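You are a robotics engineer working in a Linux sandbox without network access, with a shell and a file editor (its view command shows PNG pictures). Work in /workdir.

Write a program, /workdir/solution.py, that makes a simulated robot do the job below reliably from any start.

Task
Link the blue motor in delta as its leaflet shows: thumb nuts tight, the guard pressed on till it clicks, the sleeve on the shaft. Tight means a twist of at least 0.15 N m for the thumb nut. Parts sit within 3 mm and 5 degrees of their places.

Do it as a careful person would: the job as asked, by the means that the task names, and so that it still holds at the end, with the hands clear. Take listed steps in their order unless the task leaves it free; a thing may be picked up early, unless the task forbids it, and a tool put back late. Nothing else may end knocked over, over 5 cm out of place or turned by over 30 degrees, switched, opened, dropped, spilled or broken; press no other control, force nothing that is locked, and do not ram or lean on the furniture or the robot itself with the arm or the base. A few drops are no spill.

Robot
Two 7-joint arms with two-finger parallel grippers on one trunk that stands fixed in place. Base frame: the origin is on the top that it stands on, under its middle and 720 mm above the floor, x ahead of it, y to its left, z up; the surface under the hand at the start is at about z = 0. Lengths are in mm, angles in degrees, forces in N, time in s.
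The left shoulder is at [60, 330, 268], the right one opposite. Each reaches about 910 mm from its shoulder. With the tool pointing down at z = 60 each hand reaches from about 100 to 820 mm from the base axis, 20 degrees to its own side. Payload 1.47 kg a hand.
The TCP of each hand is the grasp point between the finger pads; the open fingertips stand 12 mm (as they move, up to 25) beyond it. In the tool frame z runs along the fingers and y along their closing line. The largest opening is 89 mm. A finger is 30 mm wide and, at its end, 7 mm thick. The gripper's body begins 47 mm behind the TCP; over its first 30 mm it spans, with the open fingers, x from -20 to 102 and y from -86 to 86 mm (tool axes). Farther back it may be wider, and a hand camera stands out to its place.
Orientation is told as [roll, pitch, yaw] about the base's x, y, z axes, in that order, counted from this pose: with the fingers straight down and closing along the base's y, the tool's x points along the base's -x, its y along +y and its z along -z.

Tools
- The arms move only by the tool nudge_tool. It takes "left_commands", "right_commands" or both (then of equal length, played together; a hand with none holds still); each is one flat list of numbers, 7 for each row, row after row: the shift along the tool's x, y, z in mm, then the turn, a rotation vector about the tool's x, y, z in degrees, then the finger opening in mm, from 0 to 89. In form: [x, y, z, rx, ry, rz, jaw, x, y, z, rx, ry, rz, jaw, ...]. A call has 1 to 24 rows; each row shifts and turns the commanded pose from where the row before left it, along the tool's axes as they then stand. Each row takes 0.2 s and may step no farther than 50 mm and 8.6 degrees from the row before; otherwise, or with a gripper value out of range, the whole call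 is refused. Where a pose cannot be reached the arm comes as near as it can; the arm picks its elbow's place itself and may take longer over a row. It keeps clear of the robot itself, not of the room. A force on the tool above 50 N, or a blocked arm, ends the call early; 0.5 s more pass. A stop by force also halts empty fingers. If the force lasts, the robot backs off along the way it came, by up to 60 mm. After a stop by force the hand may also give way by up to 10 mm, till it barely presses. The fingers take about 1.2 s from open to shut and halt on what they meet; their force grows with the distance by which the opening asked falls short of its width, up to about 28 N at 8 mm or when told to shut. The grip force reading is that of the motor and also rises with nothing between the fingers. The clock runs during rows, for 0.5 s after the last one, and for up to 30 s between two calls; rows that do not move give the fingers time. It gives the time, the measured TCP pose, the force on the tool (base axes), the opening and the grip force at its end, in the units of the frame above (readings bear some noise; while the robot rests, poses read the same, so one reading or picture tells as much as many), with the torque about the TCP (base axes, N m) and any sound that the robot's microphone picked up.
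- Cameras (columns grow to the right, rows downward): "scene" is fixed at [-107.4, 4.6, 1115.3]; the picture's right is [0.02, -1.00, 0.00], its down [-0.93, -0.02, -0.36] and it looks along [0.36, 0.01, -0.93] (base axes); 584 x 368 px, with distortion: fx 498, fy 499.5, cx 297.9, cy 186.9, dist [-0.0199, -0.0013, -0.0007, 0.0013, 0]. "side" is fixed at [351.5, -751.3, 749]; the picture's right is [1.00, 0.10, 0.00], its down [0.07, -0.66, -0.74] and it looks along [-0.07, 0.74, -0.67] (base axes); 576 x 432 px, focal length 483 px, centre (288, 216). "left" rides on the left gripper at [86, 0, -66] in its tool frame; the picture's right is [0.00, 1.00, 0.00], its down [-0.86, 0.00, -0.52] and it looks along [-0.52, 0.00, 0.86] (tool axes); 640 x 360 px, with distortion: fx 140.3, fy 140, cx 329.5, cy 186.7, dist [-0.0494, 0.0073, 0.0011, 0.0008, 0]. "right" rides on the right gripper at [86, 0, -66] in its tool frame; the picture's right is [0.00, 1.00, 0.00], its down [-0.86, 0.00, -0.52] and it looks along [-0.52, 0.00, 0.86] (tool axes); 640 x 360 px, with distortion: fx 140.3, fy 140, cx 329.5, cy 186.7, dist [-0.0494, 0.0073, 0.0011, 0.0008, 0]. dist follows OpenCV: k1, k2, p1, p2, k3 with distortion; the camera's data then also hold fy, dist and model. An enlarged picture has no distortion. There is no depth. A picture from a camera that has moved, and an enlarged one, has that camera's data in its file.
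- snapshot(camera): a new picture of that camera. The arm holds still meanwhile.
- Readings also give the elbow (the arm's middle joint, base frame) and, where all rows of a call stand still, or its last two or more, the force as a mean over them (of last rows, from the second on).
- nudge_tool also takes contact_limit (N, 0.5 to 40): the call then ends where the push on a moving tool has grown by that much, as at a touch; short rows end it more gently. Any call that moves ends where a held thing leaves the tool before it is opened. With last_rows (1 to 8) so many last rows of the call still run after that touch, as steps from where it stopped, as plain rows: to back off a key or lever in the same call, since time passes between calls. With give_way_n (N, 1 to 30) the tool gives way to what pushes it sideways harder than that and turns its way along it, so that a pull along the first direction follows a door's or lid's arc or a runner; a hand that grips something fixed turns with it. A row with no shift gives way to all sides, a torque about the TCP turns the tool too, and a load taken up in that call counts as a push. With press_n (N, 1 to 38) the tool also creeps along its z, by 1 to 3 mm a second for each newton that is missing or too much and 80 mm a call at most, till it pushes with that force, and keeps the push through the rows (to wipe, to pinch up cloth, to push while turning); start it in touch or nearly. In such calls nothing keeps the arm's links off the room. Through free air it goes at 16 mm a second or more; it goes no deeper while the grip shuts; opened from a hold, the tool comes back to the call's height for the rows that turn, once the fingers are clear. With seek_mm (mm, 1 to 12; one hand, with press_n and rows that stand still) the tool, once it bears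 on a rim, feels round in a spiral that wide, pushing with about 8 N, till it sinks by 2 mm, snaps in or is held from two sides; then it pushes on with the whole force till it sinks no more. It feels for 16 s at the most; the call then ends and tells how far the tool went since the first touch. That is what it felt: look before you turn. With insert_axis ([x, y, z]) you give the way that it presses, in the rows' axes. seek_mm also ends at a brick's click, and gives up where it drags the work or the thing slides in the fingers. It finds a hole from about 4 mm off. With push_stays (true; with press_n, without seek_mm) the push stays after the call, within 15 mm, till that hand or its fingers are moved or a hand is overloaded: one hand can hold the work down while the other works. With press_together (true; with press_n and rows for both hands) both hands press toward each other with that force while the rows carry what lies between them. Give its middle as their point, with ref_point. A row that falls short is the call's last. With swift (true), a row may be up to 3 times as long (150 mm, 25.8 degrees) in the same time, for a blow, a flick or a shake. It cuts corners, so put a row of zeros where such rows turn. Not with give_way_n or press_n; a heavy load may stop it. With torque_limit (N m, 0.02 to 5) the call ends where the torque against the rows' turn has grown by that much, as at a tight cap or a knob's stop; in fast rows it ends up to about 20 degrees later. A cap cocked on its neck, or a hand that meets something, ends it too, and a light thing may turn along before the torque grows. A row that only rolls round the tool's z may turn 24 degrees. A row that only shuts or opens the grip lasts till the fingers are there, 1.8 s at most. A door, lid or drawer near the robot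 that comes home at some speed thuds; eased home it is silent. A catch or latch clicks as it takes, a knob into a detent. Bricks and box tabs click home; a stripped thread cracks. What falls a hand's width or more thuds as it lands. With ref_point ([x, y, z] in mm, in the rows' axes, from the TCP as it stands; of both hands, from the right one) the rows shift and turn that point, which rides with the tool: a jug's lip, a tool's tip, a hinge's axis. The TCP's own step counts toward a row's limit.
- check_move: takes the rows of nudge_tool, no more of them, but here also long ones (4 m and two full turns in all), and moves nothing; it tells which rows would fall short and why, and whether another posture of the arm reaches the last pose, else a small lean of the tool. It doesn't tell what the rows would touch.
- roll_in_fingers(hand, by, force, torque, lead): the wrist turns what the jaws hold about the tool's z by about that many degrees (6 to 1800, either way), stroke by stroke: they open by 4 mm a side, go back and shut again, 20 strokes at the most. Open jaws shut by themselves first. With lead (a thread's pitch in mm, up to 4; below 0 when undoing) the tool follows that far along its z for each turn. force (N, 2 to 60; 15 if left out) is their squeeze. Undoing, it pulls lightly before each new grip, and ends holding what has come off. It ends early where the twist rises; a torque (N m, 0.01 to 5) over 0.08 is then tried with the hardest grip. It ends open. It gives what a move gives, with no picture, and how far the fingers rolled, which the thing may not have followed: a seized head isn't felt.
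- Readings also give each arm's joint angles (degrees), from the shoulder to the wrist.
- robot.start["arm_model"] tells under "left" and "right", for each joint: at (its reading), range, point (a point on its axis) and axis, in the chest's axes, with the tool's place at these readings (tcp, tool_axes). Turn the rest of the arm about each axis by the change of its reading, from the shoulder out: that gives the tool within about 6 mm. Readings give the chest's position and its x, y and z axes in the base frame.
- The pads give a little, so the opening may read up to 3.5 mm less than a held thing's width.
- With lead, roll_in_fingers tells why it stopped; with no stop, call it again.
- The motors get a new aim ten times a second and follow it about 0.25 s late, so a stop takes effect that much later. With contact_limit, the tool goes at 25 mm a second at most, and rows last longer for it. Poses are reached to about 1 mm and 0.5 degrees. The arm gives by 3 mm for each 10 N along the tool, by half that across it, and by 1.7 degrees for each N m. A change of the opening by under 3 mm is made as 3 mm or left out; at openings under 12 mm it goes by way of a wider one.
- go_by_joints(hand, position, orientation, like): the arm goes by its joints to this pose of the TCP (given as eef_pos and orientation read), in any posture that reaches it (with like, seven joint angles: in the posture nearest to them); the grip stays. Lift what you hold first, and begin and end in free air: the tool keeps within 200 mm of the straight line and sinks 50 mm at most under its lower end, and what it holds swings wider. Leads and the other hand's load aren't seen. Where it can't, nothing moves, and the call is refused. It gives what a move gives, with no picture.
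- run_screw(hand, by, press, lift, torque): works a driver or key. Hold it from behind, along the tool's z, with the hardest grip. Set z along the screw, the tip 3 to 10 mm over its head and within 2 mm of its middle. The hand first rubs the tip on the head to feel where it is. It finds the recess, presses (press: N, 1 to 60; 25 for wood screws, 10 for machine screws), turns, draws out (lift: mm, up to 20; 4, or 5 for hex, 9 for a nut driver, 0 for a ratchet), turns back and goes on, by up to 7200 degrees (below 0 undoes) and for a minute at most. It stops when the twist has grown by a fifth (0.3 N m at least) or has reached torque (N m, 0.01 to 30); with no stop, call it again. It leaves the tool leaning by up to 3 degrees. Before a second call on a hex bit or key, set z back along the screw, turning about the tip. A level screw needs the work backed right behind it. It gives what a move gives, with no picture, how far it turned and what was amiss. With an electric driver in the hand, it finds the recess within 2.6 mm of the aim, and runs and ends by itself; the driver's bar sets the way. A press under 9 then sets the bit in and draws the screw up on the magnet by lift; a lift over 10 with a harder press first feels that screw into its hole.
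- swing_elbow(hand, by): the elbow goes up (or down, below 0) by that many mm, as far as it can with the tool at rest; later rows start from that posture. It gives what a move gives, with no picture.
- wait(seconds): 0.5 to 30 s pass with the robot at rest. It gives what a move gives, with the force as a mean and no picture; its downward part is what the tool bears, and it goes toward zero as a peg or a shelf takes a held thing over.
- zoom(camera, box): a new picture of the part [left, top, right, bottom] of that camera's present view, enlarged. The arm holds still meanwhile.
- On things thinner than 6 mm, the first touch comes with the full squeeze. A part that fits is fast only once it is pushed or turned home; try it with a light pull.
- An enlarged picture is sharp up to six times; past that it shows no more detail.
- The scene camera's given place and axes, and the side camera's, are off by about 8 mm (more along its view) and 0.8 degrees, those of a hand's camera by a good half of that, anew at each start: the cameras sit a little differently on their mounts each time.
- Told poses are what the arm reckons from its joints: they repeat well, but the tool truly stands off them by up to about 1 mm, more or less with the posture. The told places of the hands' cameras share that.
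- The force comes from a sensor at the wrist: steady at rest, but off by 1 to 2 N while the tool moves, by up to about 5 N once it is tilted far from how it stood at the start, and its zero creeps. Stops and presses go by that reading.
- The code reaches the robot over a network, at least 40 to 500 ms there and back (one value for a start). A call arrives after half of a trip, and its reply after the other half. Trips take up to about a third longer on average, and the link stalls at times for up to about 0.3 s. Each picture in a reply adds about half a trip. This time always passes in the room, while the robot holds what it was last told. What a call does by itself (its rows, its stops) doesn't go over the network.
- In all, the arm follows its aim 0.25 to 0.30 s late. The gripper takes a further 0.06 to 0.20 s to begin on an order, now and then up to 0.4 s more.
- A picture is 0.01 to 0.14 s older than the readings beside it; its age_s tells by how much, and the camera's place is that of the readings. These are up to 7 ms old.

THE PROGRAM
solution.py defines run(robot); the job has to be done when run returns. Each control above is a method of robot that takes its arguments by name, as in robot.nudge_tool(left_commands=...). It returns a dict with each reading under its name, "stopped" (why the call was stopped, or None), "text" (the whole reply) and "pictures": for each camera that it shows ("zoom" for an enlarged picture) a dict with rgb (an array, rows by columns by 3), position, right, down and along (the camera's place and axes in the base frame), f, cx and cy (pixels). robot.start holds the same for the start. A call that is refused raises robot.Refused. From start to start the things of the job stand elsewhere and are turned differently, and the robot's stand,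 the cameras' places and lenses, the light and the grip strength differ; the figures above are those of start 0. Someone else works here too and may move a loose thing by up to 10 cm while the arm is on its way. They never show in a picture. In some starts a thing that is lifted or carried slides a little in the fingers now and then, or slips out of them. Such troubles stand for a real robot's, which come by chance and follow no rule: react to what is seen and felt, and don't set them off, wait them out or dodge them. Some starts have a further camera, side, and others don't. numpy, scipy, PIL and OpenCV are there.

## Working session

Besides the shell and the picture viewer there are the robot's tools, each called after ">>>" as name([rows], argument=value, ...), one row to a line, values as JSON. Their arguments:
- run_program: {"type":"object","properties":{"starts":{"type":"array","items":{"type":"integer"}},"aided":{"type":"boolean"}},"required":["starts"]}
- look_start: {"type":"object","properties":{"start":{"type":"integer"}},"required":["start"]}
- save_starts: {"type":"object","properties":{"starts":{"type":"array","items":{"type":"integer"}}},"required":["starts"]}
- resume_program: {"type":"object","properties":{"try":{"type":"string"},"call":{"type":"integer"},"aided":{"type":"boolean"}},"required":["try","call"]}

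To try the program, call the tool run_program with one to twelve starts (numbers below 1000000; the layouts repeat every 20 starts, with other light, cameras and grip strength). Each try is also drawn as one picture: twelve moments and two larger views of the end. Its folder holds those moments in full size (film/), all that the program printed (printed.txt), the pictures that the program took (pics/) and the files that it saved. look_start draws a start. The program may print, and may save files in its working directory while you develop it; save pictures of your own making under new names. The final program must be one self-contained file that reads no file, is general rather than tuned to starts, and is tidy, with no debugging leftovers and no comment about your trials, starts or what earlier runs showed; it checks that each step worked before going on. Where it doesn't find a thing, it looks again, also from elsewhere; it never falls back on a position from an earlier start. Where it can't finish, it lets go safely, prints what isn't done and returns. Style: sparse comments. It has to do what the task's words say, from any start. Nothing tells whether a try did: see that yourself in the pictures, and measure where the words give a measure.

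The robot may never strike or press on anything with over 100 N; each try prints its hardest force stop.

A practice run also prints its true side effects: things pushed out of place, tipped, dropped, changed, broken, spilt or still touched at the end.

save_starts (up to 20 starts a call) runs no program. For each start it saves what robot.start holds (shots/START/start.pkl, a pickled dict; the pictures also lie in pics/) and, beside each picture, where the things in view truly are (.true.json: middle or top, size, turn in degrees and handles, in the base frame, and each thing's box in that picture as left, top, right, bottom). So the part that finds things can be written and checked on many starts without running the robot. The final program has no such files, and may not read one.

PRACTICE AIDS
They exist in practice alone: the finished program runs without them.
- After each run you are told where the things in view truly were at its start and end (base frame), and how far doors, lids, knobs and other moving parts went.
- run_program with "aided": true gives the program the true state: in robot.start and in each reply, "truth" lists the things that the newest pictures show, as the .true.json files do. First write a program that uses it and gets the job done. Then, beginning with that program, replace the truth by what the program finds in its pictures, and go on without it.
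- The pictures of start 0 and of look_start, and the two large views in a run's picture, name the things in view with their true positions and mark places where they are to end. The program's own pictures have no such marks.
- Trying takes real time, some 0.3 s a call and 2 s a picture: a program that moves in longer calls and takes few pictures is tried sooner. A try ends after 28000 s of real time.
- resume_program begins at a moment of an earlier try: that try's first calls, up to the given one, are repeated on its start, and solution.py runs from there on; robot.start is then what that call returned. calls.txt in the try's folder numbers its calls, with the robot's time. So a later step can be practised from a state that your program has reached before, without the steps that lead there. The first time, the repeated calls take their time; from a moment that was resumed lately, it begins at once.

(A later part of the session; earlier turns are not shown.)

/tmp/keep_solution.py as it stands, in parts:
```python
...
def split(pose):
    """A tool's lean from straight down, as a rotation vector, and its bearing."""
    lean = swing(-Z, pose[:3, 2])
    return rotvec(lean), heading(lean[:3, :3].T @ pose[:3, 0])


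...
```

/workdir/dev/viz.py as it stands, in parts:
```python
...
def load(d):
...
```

>>> run_program(starts=[300,301,302,303,304,305,306,307,308,309], aided=false)

```text
start 300: the program ran to its end; ended at 1252 s after 961 calls; force stops 0; side effects: none; picture: runs/034_start300/film.png
truly, at the start (base frame, mm): blue strap link middle [236.0, -18.0, 15.0], turned -163.0 degrees; blue strap link middle [370.0, 404.0, 15.0], turned 176.0 degrees; blue strap link middle [296.0, 335.0, 15.0], turned -90.0 degrees; shaft sleeve middle [296.0, -212.0, 21.0], turned 89.0 degrees; thumb nut middle [232.0, 81.0, 21.0], turned -162.0 degrees; thumb nut middle [401.0, -308.0, 21.0], turned -60.0 degrees; thumb nut middle [503.0, -328.0, 12.0], turned -35.0 degrees; thumb nut middle [483.0, -156.0, 21.0], turned 115.0 degrees; thumb nut middle [360.0, -128.0, 21.0], turned -82.0 degrees; thumb nut middle [333.0, -317.0, 21.0], turned -107.0 degrees; clear guard middle [410.0, 285.0, 39.0], turned -90.0 degrees; blue motor middle [353.0, 52.0, 89.0], turned -90.0 degrees; motor kit board middle [358.0, 50.0, 7.0], turned -90.0 degrees
truly, at the end (base frame, mm): blue strap link middle [353.0, 102.0, 160.0], turned -90.0 degrees; blue strap link middle [353.0, 22.0, 160.0], turned 90.0 degrees; blue strap link middle [353.0, 62.0, 160.0], turned -90.0 degrees; shaft sleeve middle [354.0, -56.0, 77.0], turned 0.0 degrees; thumb nut middle [373.0, 23.0, 168.0], turned -97.0 degrees; thumb nut middle [333.0, 63.0, 168.0], turned -18.0 degrees; thumb nut middle [333.0, 23.0, 168.0], turned -28.0 degrees; thumb nut middle [373.0, 63.0, 168.0], turned 112.0 degrees; thumb nut middle [333.0, 103.0, 168.0], turned -90.0 degrees; thumb nut middle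 [373.0, 103.0, 168.0], turned -59.0 degrees; clear guard middle [353.0, 63.0, 179.0], turned -90.0 degrees
Done: the motor is linked in delta, with guard and sleeve on.

start 301: the program ran to its end; ended at 1133 s after 884 calls; force stops 0; side effects: none; picture: runs/034_start301/film.png
truly, at the start (base frame, mm): blue strap link middle [242.0, 0.0, 15.0], turned -124.0 degrees; blue strap link middle [379.0, 351.0, 15.0], turned 82.0 degrees; blue strap link middle [296.0, 285.0, 15.0], turned -90.0 degrees; shaft sleeve middle [296.0, -262.0, 21.0], turned 87.0 degrees; thumb nut middle [457.0, -295.0, 21.0], turned 113.0 degrees; thumb nut middle [371.0, -369.0, 21.0], turned 164.0 degrees; thumb nut middle [326.0, -157.0, 21.0], turned 127.0 degrees; thumb nut middle [476.0, 15.0, 21.0], turned 79.0 degrees; thumb nut middle [346.0, -271.0, 21.0], turned 175.0 degrees; thumb nut middle [428.0, -369.0, 21.0], turned 30.0 degrees; clear guard middle [452.0, 244.0, 39.0], turned -105.0 degrees; blue motor middle [353.0, 2.0, 89.0], turned -90.0 degrees; motor kit board middle [358.0, 0.0, 7.0], turned -90.0 degrees; motor leaflet middle [620.0, -61.0, 133.0], turned -90.0 degrees
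truly, at the end (base frame, mm): blue strap link middle [354.0, 15.0, 160.0], turned 90.0 degrees; blue strap link middle [354.0, 54.0, 160.0], turned 89.0 degrees; blue strap link middle [353.0, -26.0, 160.0], turned -90.0 degrees; shaft sleeve middle [353.0, -104.0, 77.0], turned 0.0 degrees; thumb nut middle [374.0, 15.0, 168.0], turned 110.0 degrees; thumb nut middle [374.0, 55.0, 168.0], turned 158.0 degrees; thumb nut middle [334.0, 15.0, 168.0], turned 131.0 degrees; thumb nut middle [373.0, -25.0, 168.0], turned 43.0 degrees; thumb nut middle [334.0, 55.0, 168.0], turned -142.0 degrees; thumb nut middle [333.0, -25.0, 168.0], turned 47.0 degrees; clear guard middle [354.0, 15.0, 179.0], turned -90.0 degrees
Done: the motor is linked in delta, with guard and sleeve on.

start 302: the program ran to its end; ended at 1418 s after 973 calls; force stops 0; side effects: none; picture: runs/034_start302/film.png
truly, at the start (base frame, mm): blue strap link middle [235.0, -44.0, 15.0], turned 118.0 degrees; blue strap link middle [373.0, 278.0, 15.0], turned -96.0 degrees; blue strap link middle [296.0, 235.0, 15.0], turned -90.0 degrees; shaft sleeve middle [296.0, -312.0, 21.0], turned 86.0 degrees; thumb nut middle [250.0, -113.0, 21.0], turned 12.0 degrees; thumb nut middle [581.0, -289.0, 10.0], turned 53.0 degrees; thumb nut middle [419.0, -318.0, 21.0], turned 95.0 degrees; thumb nut middle [465.0, -65.0, 21.0], turned 155.0 degrees; thumb nut middle [374.0, -288.0, 21.0], turned 103.0 degrees; thumb nut middle [480.0, -397.0, 21.0], turned -16.0 degrees; clear guard middle [410.0, 185.0, 39.0], turned -90.0 degrees; blue motor middle [353.0, -48.0, 89.0], turned -90.0 degrees; motor kit board middle [358.0, -50.0, 7.0], turned -90.0 degrees
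truly, at the end (base frame, mm): blue strap link middle [354.0, 5.0, 160.0], turned -89.0 degrees; blue strap link middle [354.0, -35.0, 160.0], turned -90.0 degrees; blue strap link middle [354.0, -74.0, 160.0], turned -90.0 degrees; shaft sleeve middle [354.0, -153.0, 77.0], turned -180.0 degrees; thumb nut middle [334.0, -74.0, 168.0], turned -72.0 degrees; thumb nut middle [334.0, 6.0, 168.0], turned -38.0 degrees; thumb nut middle [334.0, -34.0, 168.0], turned 111.0 degrees; thumb nut middle [374.0, -34.0, 168.0], turned 139.0 degrees; thumb nut middle [374.0, 6.0, 168.0], turned 106.0 degrees; thumb nut middle [374.0, -74.0, 168.0], turned -7.0 degrees; clear guard middle [354.0, -34.0, 179.0], turned -90.0 degrees
Done: the motor is linked in delta, with guard and sleeve on.

start 303: the program ran to its end; ended at 1461 s after 1132 calls; force stops 0; side effects: none; picture: runs/034_start303/film.png
truly, at the start (base frame, mm): blue strap link middle [237.0, 131.0, 15.0], turned -6.0 degrees; blue strap link middle [246.0, 40.0, 15.0], turned 17.0 degrees; blue strap link middle [296.0, 285.0, 15.0], turned -90.0 degrees; shaft sleeve middle [296.0, -262.0, 21.0], turned 87.0 degrees; thumb nut middle [249.0, -103.0, 21.0], turned 144.0 degrees; thumb nut middle [379.0, -212.0, 21.0], turned -14.0 degrees; thumb nut middle [445.0, -282.0, 21.0], turned -21.0 degrees; thumb nut middle [453.0, 113.0, 21.0], turned -28.0 degrees; thumb nut middle [324.0, -337.0, 21.0], turned -10.0 degrees; thumb nut middle [354.0, -426.0, 10.0], turned 68.0 degrees; clear guard middle [410.0, 235.0, 39.0], turned -90.0 degrees; blue motor middle [353.0, 2.0, 89.0], turned -90.0 degrees; motor kit board middle [358.0, 0.0, 7.0], turned -90.0 degrees
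truly, at the end (base frame, mm): blue strap link middle [354.0, 15.0, 160.0], turned 90.0 degrees; blue strap link middle [353.0, 55.0, 160.0], turned -90.0 degrees; blue strap link middle [354.0, -25.0, 160.0], turned -90.0 degrees; shaft sleeve middle [354.0, -104.0, 77.0], turned 0.0 degrees; thumb nut middle [374.0, -25.0, 168.0], turned 153.0 degrees; thumb nut middle [374.0, 15.0, 168.0], turned -23.0 degrees; thumb nut middle [334.0, -25.0, 168.0], turned -5.0 degrees; thumb nut middle [334.0, 15.0, 168.0], turned 22.0 degrees; thumb nut middle [334.0, 55.0, 168.0], turned -168.0 degrees; clear guard middle [354.0, 15.0, 179.0], turned -90.0 degrees
Done: the motor is linked in delta, with guard and sleeve on.

start 304: the program ran to its end; ended at 1216 s after 889 calls; force stops 0; side effects: none; picture: runs/034_start304/film.png
truly, at the start (base frame, mm): blue strap link middle [144.0, -39.0, 15.0], turned 124.0 degrees; blue strap link middle [123.0, 89.0, 12.0], turned -22.0 degrees; blue strap link middle [196.0, 285.0, 15.0], turned -90.0 degrees; shaft sleeve middle [196.0, -263.0, 21.0], turned 88.0 degrees; thumb nut middle [277.0, -181.0, 21.0], turned -154.0 degrees; thumb nut middle [149.0, 28.0, 21.0], turned -41.0 degrees; thumb nut middle [199.0, -160.0, 21.0], turned 172.0 degrees; thumb nut middle [404.0, -182.0, 12.0], turned 118.0 degrees; thumb nut middle [372.0, -369.0, 21.0], turned -96.0 degrees; thumb nut middle [117.0, -156.0, 12.0], turned -128.0 degrees; clear guard middle [311.0, 258.0, 39.0], turned 113.0 degrees; blue motor middle [253.0, 2.0, 89.0], turned -90.0 degrees; motor leaflet middle [528.0, 0.0, 133.0], turned -90.0 degrees; motor kit board middle [258.0, 0.0, 7.0], turned -90.0 degrees
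truly, at the end (base frame, mm): blue strap link middle [253.0, -27.0, 160.0], turned -91.0 degrees; blue strap link middle [254.0, 53.0, 160.0], turned -91.0 degrees; blue strap link middle [254.0, 12.0, 160.0], turned -91.0 degrees; shaft sleeve middle [252.0, -106.0, 77.0], turned 0.0 degrees; thumb nut middle [233.0, 13.0, 168.0], turned -160.0 degrees; thumb nut middle [273.0, -28.0, 168.0], turned 46.0 degrees; thumb nut middle [273.0, 12.0, 168.0], turned 174.0 degrees; thumb nut middle [273.0, 52.0, 168.0], turned 168.0 degrees; thumb nut middle [233.0, -27.0, 168.0], turned -75.0 degrees; thumb nut middle [233.0, 53.0, 168.0], turned -133.0 degrees; clear guard middle [253.0, 13.0, 179.0], turned 90.0 degrees
Done: the motor is linked in delta, with guard and sleeve on.

start 305: the program ran to its end; ended at 2004 s after 1284 calls; force stops 0; side effects: none; picture: runs/034_start305/film.png
truly, at the start (base frame, mm): blue strap link middle [288.0, 132.0, 15.0], turned -21.0 degrees; blue strap link middle [219.0, 282.0, 15.0], turned 36.0 degrees; blue strap link middle [196.0, 235.0, 15.0], turned -90.0 degrees; shaft sleeve middle [196.0, -313.0, 21.0], turned 88.0 degrees; thumb nut middle [379.0, -412.0, 21.0], turned -127.0 degrees; thumb nut middle [237.0, -270.0, 21.0], turned 167.0 degrees; thumb nut middle [138.0, -155.0, 21.0], turned 87.0 degrees; thumb nut middle [368.0, -126.0, 21.0], turned 162.0 degrees; thumb nut middle [306.0, -328.0, 21.0], turned -22.0 degrees; thumb nut middle [251.0, -433.0, 12.0], turned -178.0 degrees; clear guard middle [363.0, 236.0, 39.0], turned -176.0 degrees; blue motor middle [253.0, -48.0, 89.0], turned -90.0 degrees; motor leaflet middle [517.0, -120.0, 133.0], turned -86.0 degrees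; motor kit board middle [258.0, -50.0, 7.0], turned -90.0 degrees
truly, at the end (base frame, mm): blue strap link middle [252.0, -37.0, 160.0], turned -91.0 degrees; blue strap link middle [252.0, -76.0, 160.0], turned 90.0 degrees; blue strap link middle [252.0, 4.0, 160.0], turned -91.0 degrees; shaft sleeve middle [251.0, -155.0, 77.0], turned -1.0 degrees; thumb nut middle [232.0, -76.0, 168.0], turned -127.0 degrees; thumb nut middle [233.0, 4.0, 168.0], turned 169.0 degrees; thumb nut middle [232.0, -36.0, 168.0], turned 77.0 degrees; thumb nut middle [272.0, -76.0, 168.0], turned -138.0 degrees; thumb nut middle [272.0, -36.0, 168.0], turned 30.0 degrees; thumb nut middle [273.0, 4.0, 168.0], turned -90.0 degrees; clear guard middle [252.0, -36.0, 179.0], turned 89.0 degrees
Done: the motor is linked in delta, with guard and sleeve on.

start 306: the program ran to its end; ended at 1258 s after 916 calls; force stops 0; side effects: none; picture: runs/034_start306/film.png
truly, at the start (base frame, mm): blue strap link middle [133.0, 69.0, 15.0], turned 160.0 degrees; blue strap link middle [203.0, 326.0, 13.0], turned -155.0 degrees; blue strap link middle [196.0, 235.0, 15.0], turned -90.0 degrees; shaft sleeve middle [196.0, -313.0, 21.0], turned 89.0 degrees; thumb nut middle [132.0, -219.0, 21.0], turned 179.0 degrees; thumb nut middle [131.0, -184.0, 21.0], turned 92.0 degrees; thumb nut middle [246.0, -276.0, 21.0], turned -179.0 degrees; thumb nut middle [403.0, -178.0, 12.0], turned 97.0 degrees; thumb nut middle [259.0, -373.0, 21.0], turned 66.0 degrees; thumb nut middle [208.0, -204.0, 21.0], turned -178.0 degrees; clear guard middle [324.0, 225.0, 39.0], turned 39.0 degrees; motor leaflet middle [529.0, -9.0, 133.0], turned -90.0 degrees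; blue motor middle [253.0, -48.0, 89.0], turned -90.0 degrees; motor kit board middle [258.0, -50.0, 7.0], turned -90.0 degrees; spares board middle [322.0, -300.0, 705.0], turned -90.0 degrees
truly, at the end (base frame, mm): blue strap link middle [253.0, 4.0, 160.0], turned -90.0 degrees; blue strap link middle [253.0, -37.0, 160.0], turned -91.0 degrees; blue strap link middle [252.0, -76.0, 160.0], turned -91.0 degrees; shaft sleeve middle [253.0, -155.0, 77.0], turned 0.0 degrees; thumb nut middle [233.0, 4.0, 168.0], turned 173.0 degrees; thumb nut middle [233.0, -76.0, 168.0], turned 82.0 degrees; thumb nut middle [273.0, 4.0, 168.0], turned 166.0 degrees; thumb nut middle [273.0, -76.0, 168.0], turned 136.0 degrees; thumb nut middle [233.0, -36.0, 168.0], turned 71.0 degrees; thumb nut middle [273.0, -36.0, 168.0], turned 172.0 degrees; clear guard middle [253.0, -36.0, 179.0], turned 90.0 degrees
Done: the motor is linked in delta, with guard and sleeve on.

start 307: the program ran to its end; ended at 1253 s after 936 calls; force stops 0; side effects: none; picture: runs/034_start307/film.png
truly, at the start (base frame, mm): blue strap link middle [172.0, 142.0, 13.0], turned 60.0 degrees; blue strap link middle [169.0, 223.0, 8.0], turned -180.0 degrees; blue strap link middle [203.0, 467.0, 15.0], turned 119.0 degrees; shaft sleeve middle [246.0, -163.0, 21.0], turned 86.0 degrees; thumb nut middle [429.0, -159.0, 21.0], turned -32.0 degrees; thumb nut middle [297.0, -88.0, 21.0], turned -122.0 degrees; thumb nut middle [297.0, -45.0, 21.0], turned 171.0 degrees; thumb nut middle [396.0, -90.0, 21.0], turned 74.0 degrees; thumb nut middle [338.0, -94.0, 21.0], turned 117.0 degrees; thumb nut middle [330.0, -227.0, 21.0], turned 28.0 degrees; clear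 guard middle [376.0, 351.0, 39.0], turned 35.0 degrees; motor leaflet middle [567.0, 115.0, 133.0], turned -90.0 degrees; blue motor middle [303.0, 102.0, 89.0], turned -90.0 degrees; motor kit board middle [308.0, 100.0, 7.0], turned -90.0 degrees
truly, at the end (base frame, mm): blue strap link middle [305.0, 113.0, 160.0], turned -90.0 degrees; blue strap link middle [305.0, 153.0, 160.0], turned -90.0 degrees; blue strap link middle [305.0, 73.0, 160.0], turned 90.0 degrees; shaft sleeve middle [304.0, -5.0, 77.0], turned 0.0 degrees; thumb nut middle [324.0, 73.0, 168.0], turned -7.0 degrees; thumb nut middle [324.0, 153.0, 168.0], turned -124.0 degrees; thumb nut middle [324.0, 113.0, 168.0], turned 178.0 degrees; thumb nut middle [284.0, 113.0, 168.0], turned 75.0 degrees; thumb nut middle [284.0, 153.0, 168.0], turned 122.0 degrees; thumb nut middle [284.0, 73.0, 168.0], turned 22.0 degrees; clear guard middle [304.0, 113.0, 179.0], turned -90.0 degrees
Done: the motor is linked in delta, with guard and sleeve on.

start 308: the program ran to its end; ended at 1397 s after 894 calls; force stops 0; side effects: none; picture: runs/034_start308/film.png
truly, at the start (base frame, mm): blue strap link middle [254.0, 360.0, 15.0], turned -169.0 degrees; blue strap link middle [217.0, 229.0, 15.0], turned 7.0 degrees; blue strap link middle [196.0, 285.0, 15.0], turned -90.0 degrees; shaft sleeve middle [196.0, -263.0, 21.0], turned 88.0 degrees; thumb nut middle [371.0, -353.0, 21.0], turned -43.0 degrees; thumb nut middle [288.0, -399.0, 10.0], turned -9.0 degrees; thumb nut middle [241.0, -395.0, 10.0], turned -2.0 degrees; thumb nut middle [293.0, -165.0, 21.0], turned 144.0 degrees; thumb nut middle [325.0, -331.0, 21.0], turned -91.0 degrees; thumb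 nut middle [279.0, -249.0, 21.0], turned -70.0 degrees; clear guard middle [310.0, 235.0, 39.0], turned -90.0 degrees; blue motor middle [253.0, 2.0, 89.0], turned -90.0 degrees; motor leaflet middle [516.0, 22.0, 133.0], turned -86.0 degrees; motor kit board middle [258.0, 0.0, 7.0], turned -90.0 degrees
truly, at the end (base frame, mm): blue strap link middle [252.0, -26.0, 160.0], turned -91.0 degrees; blue strap link middle [254.0, 54.0, 160.0], turned -91.0 degrees; blue strap link middle [253.0, 15.0, 160.0], turned -91.0 degrees; shaft sleeve middle [252.0, -104.0, 77.0], turned 0.0 degrees; thumb nut middle [272.0, -26.0, 168.0], turned -30.0 degrees; thumb nut middle [233.0, 54.0, 168.0], turned -163.0 degrees; thumb nut middle [273.0, 54.0, 168.0], turned -122.0 degrees; thumb nut middle [273.0, 14.0, 168.0], turned 162.0 degrees; thumb nut middle [232.0, -26.0, 168.0], turned -110.0 degrees; thumb nut middle [233.0, 14.0, 168.0], turned -81.0 degrees; clear guard middle [253.0, 14.0, 179.0], turned -90.0 degrees
Done: the motor is linked in delta, with guard and sleeve on.

start 309: the program ran to its end; ended at 1492 s after 1131 calls; force stops 0; side effects: none; picture: runs/034_start309/film.png
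truly, at the start (base frame, mm): blue strap link middle [218.0, 287.0, 15.0], turned -1.0 degrees; blue strap link middle [129.0, 23.0, 15.0], turned -13.0 degrees; blue strap link middle [196.0, 235.0, 15.0], turned -90.0 degrees; shaft sleeve middle [196.0, -313.0, 21.0], turned 88.0 degrees; thumb nut middle [144.0, -146.0, 21.0], turned 173.0 degrees; thumb nut middle [237.0, -400.0, 21.0], turned -89.0 degrees; thumb nut middle [147.0, -201.0, 21.0], turned -43.0 degrees; thumb nut middle [419.0, 54.0, 10.0], turned -95.0 degrees; thumb nut middle [218.0, -200.0, 21.0], turned 144.0 degrees; thumb nut middle [270.0, -232.0, 21.0], turned -153.0 degrees; clear guard middle [323.0, 214.0, 39.0], turned 5.0 degrees; blue motor middle [253.0, -48.0, 89.0], turned -90.0 degrees; motor leaflet middle [528.0, -50.0, 133.0], turned -90.0 degrees; motor kit board middle [258.0, -50.0, 7.0], turned -90.0 degrees
truly, at the end (base frame, mm): blue strap link middle [254.0, -35.0, 160.0], turned 89.0 degrees; blue strap link middle [254.0, 4.0, 160.0], turned -91.0 degrees; blue strap link middle [254.0, -76.0, 160.0], turned -90.0 degrees; shaft sleeve middle [253.0, -154.0, 77.0], turned 0.0 degrees; thumb nut middle [233.0, -35.0, 168.0], turned 89.0 degrees; thumb nut middle [234.0, 5.0, 168.0], turned -58.0 degrees; thumb nut middle [273.0, -35.0, 168.0], turned -52.0 degrees; thumb nut middle [274.0, 5.0, 168.0], turned 12.0 degrees; thumb nut middle [233.0, -75.0, 168.0], turned 148.0 degrees; thumb nut middle [273.0, -75.0, 168.0], turned -171.0 degrees; clear guard middle [253.0, -35.0, 179.0], turned -90.0 degrees
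Done: the motor is linked in delta, with guard and sleeve on.
```

```bash
cd /workdir; md5sum solution.py; ls runs/034_start303 runs/034_start303/film; ls runs/034_start303/pics | tail -30; head -c 1500 runs/034_start303/calls.txt; echo; tail -n 12 runs/034_start303/calls.txt | cut -c1-250; cat runs/034_start303/printed.txt
```

```text
38f958860b08d6e41d488d5b34eb6d00  solution.py
runs/034_start303:
calls.txt
film
film.png
pics
printed.txt
solution.py

runs/034_start303/film:
00_0s.png
01_47s.png
02_96s.png
03_136s.png
04_214s.png
05_338s.png
06_518s.png
07_673s.png
08_832s.png
09_974s.png
10_1200s.png
11_1461s.png
970_zoom.json
970_zoom.png
971_zoom.json
971_zoom.png
972_zoom.json
972_zoom.png
973_zoom.json
973_zoom.png
980_zoom.json
980_zoom.png
981_zoom.json
981_zoom.png
982_zoom.json
982_zoom.png
983_zoom.json
983_zoom.png
984_zoom.json
984_zoom.png
985_zoom.json
985_zoom.png
986_zoom.json
986_zoom.png
987_zoom.json
987_zoom.png
988_zoom.json
988_zoom.png
989_zoom.json
989_zoom.png
998_zoom.json
998_zoom.png
1 1.3 s nudge_tool
2 2.5 s nudge_tool
3 2.6 s check_move
4 2.7 s check_move
5 3.5 s nudge_tool
6 5.7 s go_by_joints
7 7.6 s go_by_joints
8 7.7 s check_move
9 8.5 s nudge_tool
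10 8.6 s check_move
11 8.8 s check_move
12 9.6 s nudge_tool
13 11.1 s go_by_joints
14 11.2 s check_move
15 12.0 s nudge_tool
16 12.1 s zoom
17 12.2 s check_move
18 12.3 s check_move
19 13.2 s nudge_tool
20 14.6 s go_by_joints
21 14.7 s check_move
22 15.5 s nudge_tool
23 15.6 s zoom
24 15.7 s check_move
25 15.8 s check_move
26 16.6 s nudge_tool
27 19.2 s go_by_joints
28 19.3 s check_move
29 20.1 s nudge_tool
30 20.2 s zoom
31 20.4 s check_move
32 20.5 s check_move
33 21.3 s nudge_tool
34 23.3 s go_by_joints
35 23.4 s check_move
36 24.2 s nudge_tool
37 24.3 s zoom
38 24.5 s check_move
39 24.6 s check_move
40 25.4 s nudge_tool
41 27.2 s go_by_joints
42 27.3 s check_move
43 28.1 s nudge_tool
44 28.2 s zoom
45 30.1 s check_move
46 30.2 s check_move
47 31.0 s nudge_tool
48 32.6 s go_by_joints
49 32.7 s check_move
50 33.5 s nudge_tool
51 33.6 s zoom
52 34.4 s zoom
53 35.5 s zoom
54 37.6 s zoom
55 38.6 s zoom
56 40.6 s zoom
57 41.8 s zoom
58 44.2 s zoom
59 46.5 s zoom
60 47.8 s zoom
61 50.1 s zoom
62 51.2 s zoom
63 53.7 s zoom
64 55.8 s zoom
65 58.2 s zoom
66 60.4 s zoom
67 61.6 s zoom
68 63.4 s zoom
69 65.1 s zoom
70 66.9 s check_move
71 67.1 s check_move
72 67.9 s nudge_tool
73 70.2 s go_by_joints
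74 72.6 s go_by_joints
75 72.7 s check_move
76 73.5 s nudge_tool
77 73.6 s check_move
78 73.7 s check_move
79 74.5
1121 1448.4 s nudge_tool
1122 1450.8 s go_by_joints
1123 1453.2 s go_by_joints
1124 1453.3 s check_move
1125 1454.1 s nudge_tool
1126 1454.2 s check_move
1127 1454.3 s check_move
1128 1455.2 s nudge_tool
1129 1457.5 s go_by_joints
1130 1459.9 s go_by_joints
1131 1460.0 s check_move
1132 1460.8 s nudge_tool
Done: the motor is linked in delta, with guard and sleeve on.
```

View /workdir/runs/034_start303/film.png

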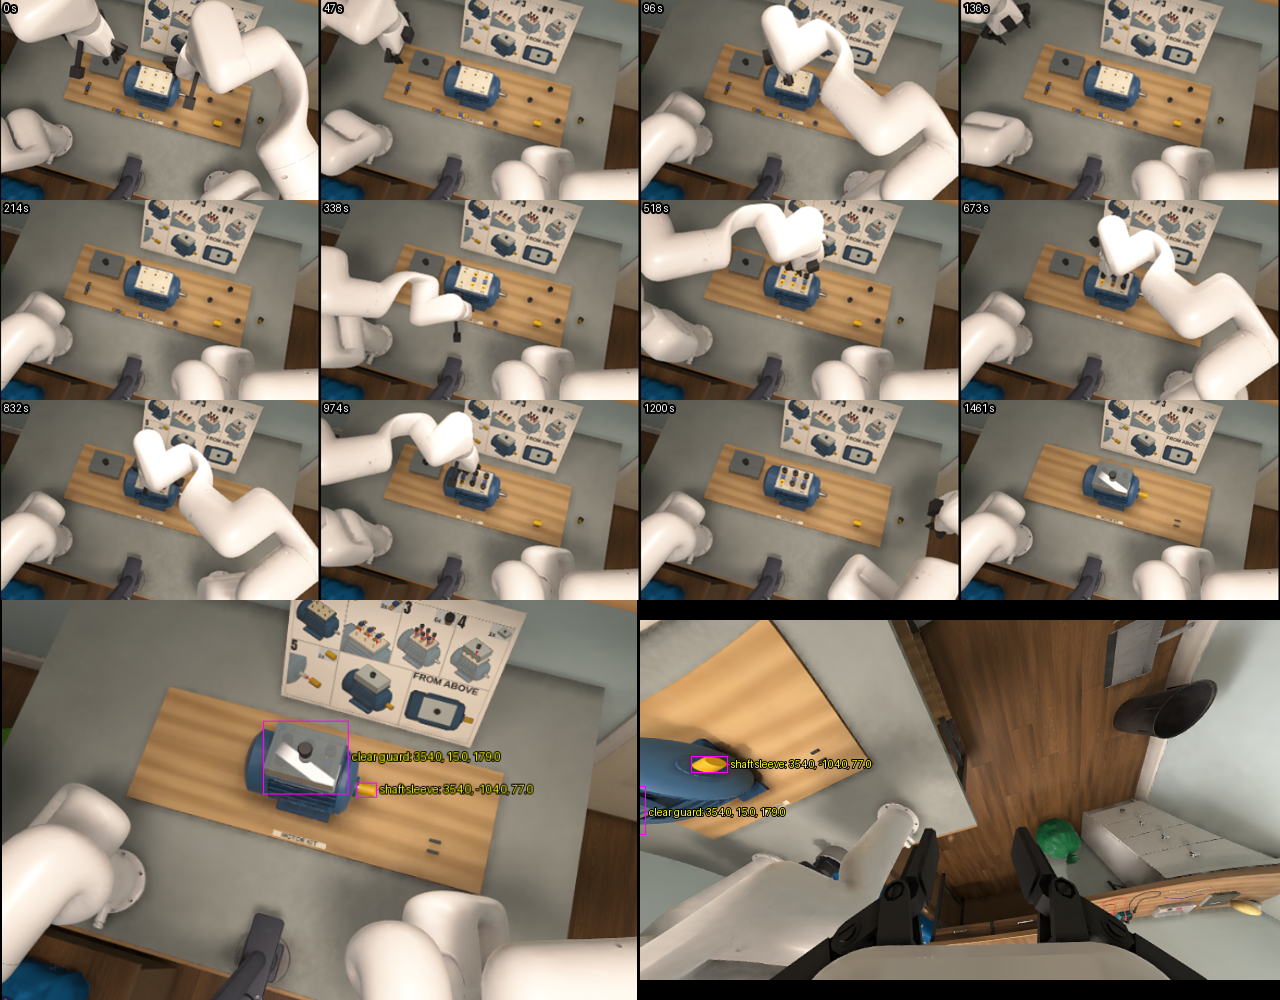

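```bash
cd /workdir; python3 - <<'EOF'
import json,glob,os,re
import numpy as np
from PIL import Image, ImageDraw
d='runs/034_start303/pics'
fs=sorted(glob.glob(d+'/*_zoom.json'), key=lambda f:int(os.path.basename(f).split('_')[0]))
print(json.load(open(fs[-1])).keys())
sel=[]
for f in fs[-40:]:
    j=json.load(open(f)); p=np.array(j['position']); a=np.array(j['along'])
    hit=p+a*(160-p[2])/a[2]
    near=np.linalg.norm(hit[:2]-[354,15])<90
    print(os.path.basename(f), p.round(), hit.round(), near)
    if near: sel.append(f)
sel=sel[-6:]
W,H=640,360
im=Image.new('RGB',(W*2,H*3))
for k,f in enumerate(sel):
    i=Image.open(f[:-5]+'.png').convert('RGB').resize((W,H)); ImageDraw.Draw(i).text((5,5),os.path.basename(f),fill=(255,0,0))
    im.paste(i,(k%2*W,k//2*H))
im.save('pics/check303.png')
EOF
```

```text
dict_keys(['position', 'right', 'down', 'along', 'f', 'cx', 'cy', 'age_s'])
935_zoom.json [491. 102. 352.] [491. -14. 160.] False
936_zoom.json [491. 102. 352.] [491. -14. 160.] False
952_zoom.json [ 220. -119.  351.] [219.  -4. 160.] False
954_zoom.json [ 220. -119.  352.] [219.  -4. 160.] False
955_zoom.json [ 220. -119.  352.] [219.  -4. 160.] False
956_zoom.json [ 220. -119.  352.] [219.  -4. 160.] False
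957_zoom.json [ 220. -119.  352.] [219.  -4. 160.] False
958_zoom.json [ 220. -119.  352.] [219.  -4. 160.] False
959_zoom.json [ 220. -119.  352.] [219.  -4. 160.] False
960_zoom.json [ 220. -119.  352.] [219.  -4. 160.] False
961_zoom.json [ 220. -119.  352.] [219.  -4. 160.] False
962_zoom.json [ 220. -119.  352.] [219.  -4. 160.] False
963_zoom.json [ 220. -119.  352.] [219.  -4. 160.] False
970_zoom.json [ 490. -120.  352.] [490.  -3. 160.] False
971_zoom.json [ 490. -120.  352.] [490.  -3. 160.] False
972_zoom.json [ 490. -120.  352.] [490.  -3. 160.] False
973_zoom.json [ 490. -120.  352.] [489.  -3. 160.] False
980_zoom.json [ 300. -529.  351.] [ 299. -413.  160.] False
981_zoom.json [ 300. -529.  351.] [ 299. -414.  160.] False
982_zoom.json [ 300. -529.  351.] [ 299. -413.  160.] False
983_zoom.json [ 300. -529.  351.] [ 299. -413.  160.] False
984_zoom.json [ 300. -529.  351.] [ 299. -413.  160.] False
985_zoom.json [ 300. -529.  351.] [ 299. -414.  160.] False
986_zoom.json [ 300. -529.  351.] [ 299. -413.  160.] False
987_zoom.json [ 300. -529.  351.] [ 299. -413.  160.] False
988_zoom.json [ 300. -529.  351.] [ 299. -413.  160.] False
989_zoom.json [ 300. -529.  351.] [ 299. -413.  160.] False
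998_zoom.json [ 392. -441.  192.] [ 381. -436.  160.] False
1005_zoom.json [ 392. -441.  191.] [ 381. -436.  160.] False
1014_zoom.json [462.  52. 199.] [356.  52. 160.] True
1015_zoom.json [462.  52. 200.] [355.  52. 160.] True
1096_zoom.json [392. -31. 317.] [327.  38. 160.] True
1103_zoom.json [472. 174. 202.] [454. 192. 160.] False
1110_zoom.json [470. 175. 203.] [452. 193. 160.] False
1117_zoom.json [413. -49. 323.] [344.  20. 160.] True
1140_zoom.json [ 295. -369.  150.] [ 295. -378.  160.] False
1148_zoom.json [ 295. -369.  149.] [ 295. -380.  160.] False
1156_zoom.json [ 353. -246.  146.] [ 353. -259.  160.] False
1157_zoom.json [ 353. -246.  146.] [ 353. -259.  160.] False
1183_zoom.json [ 355. -221.  186.] [ 355. -194.  160.] False
```

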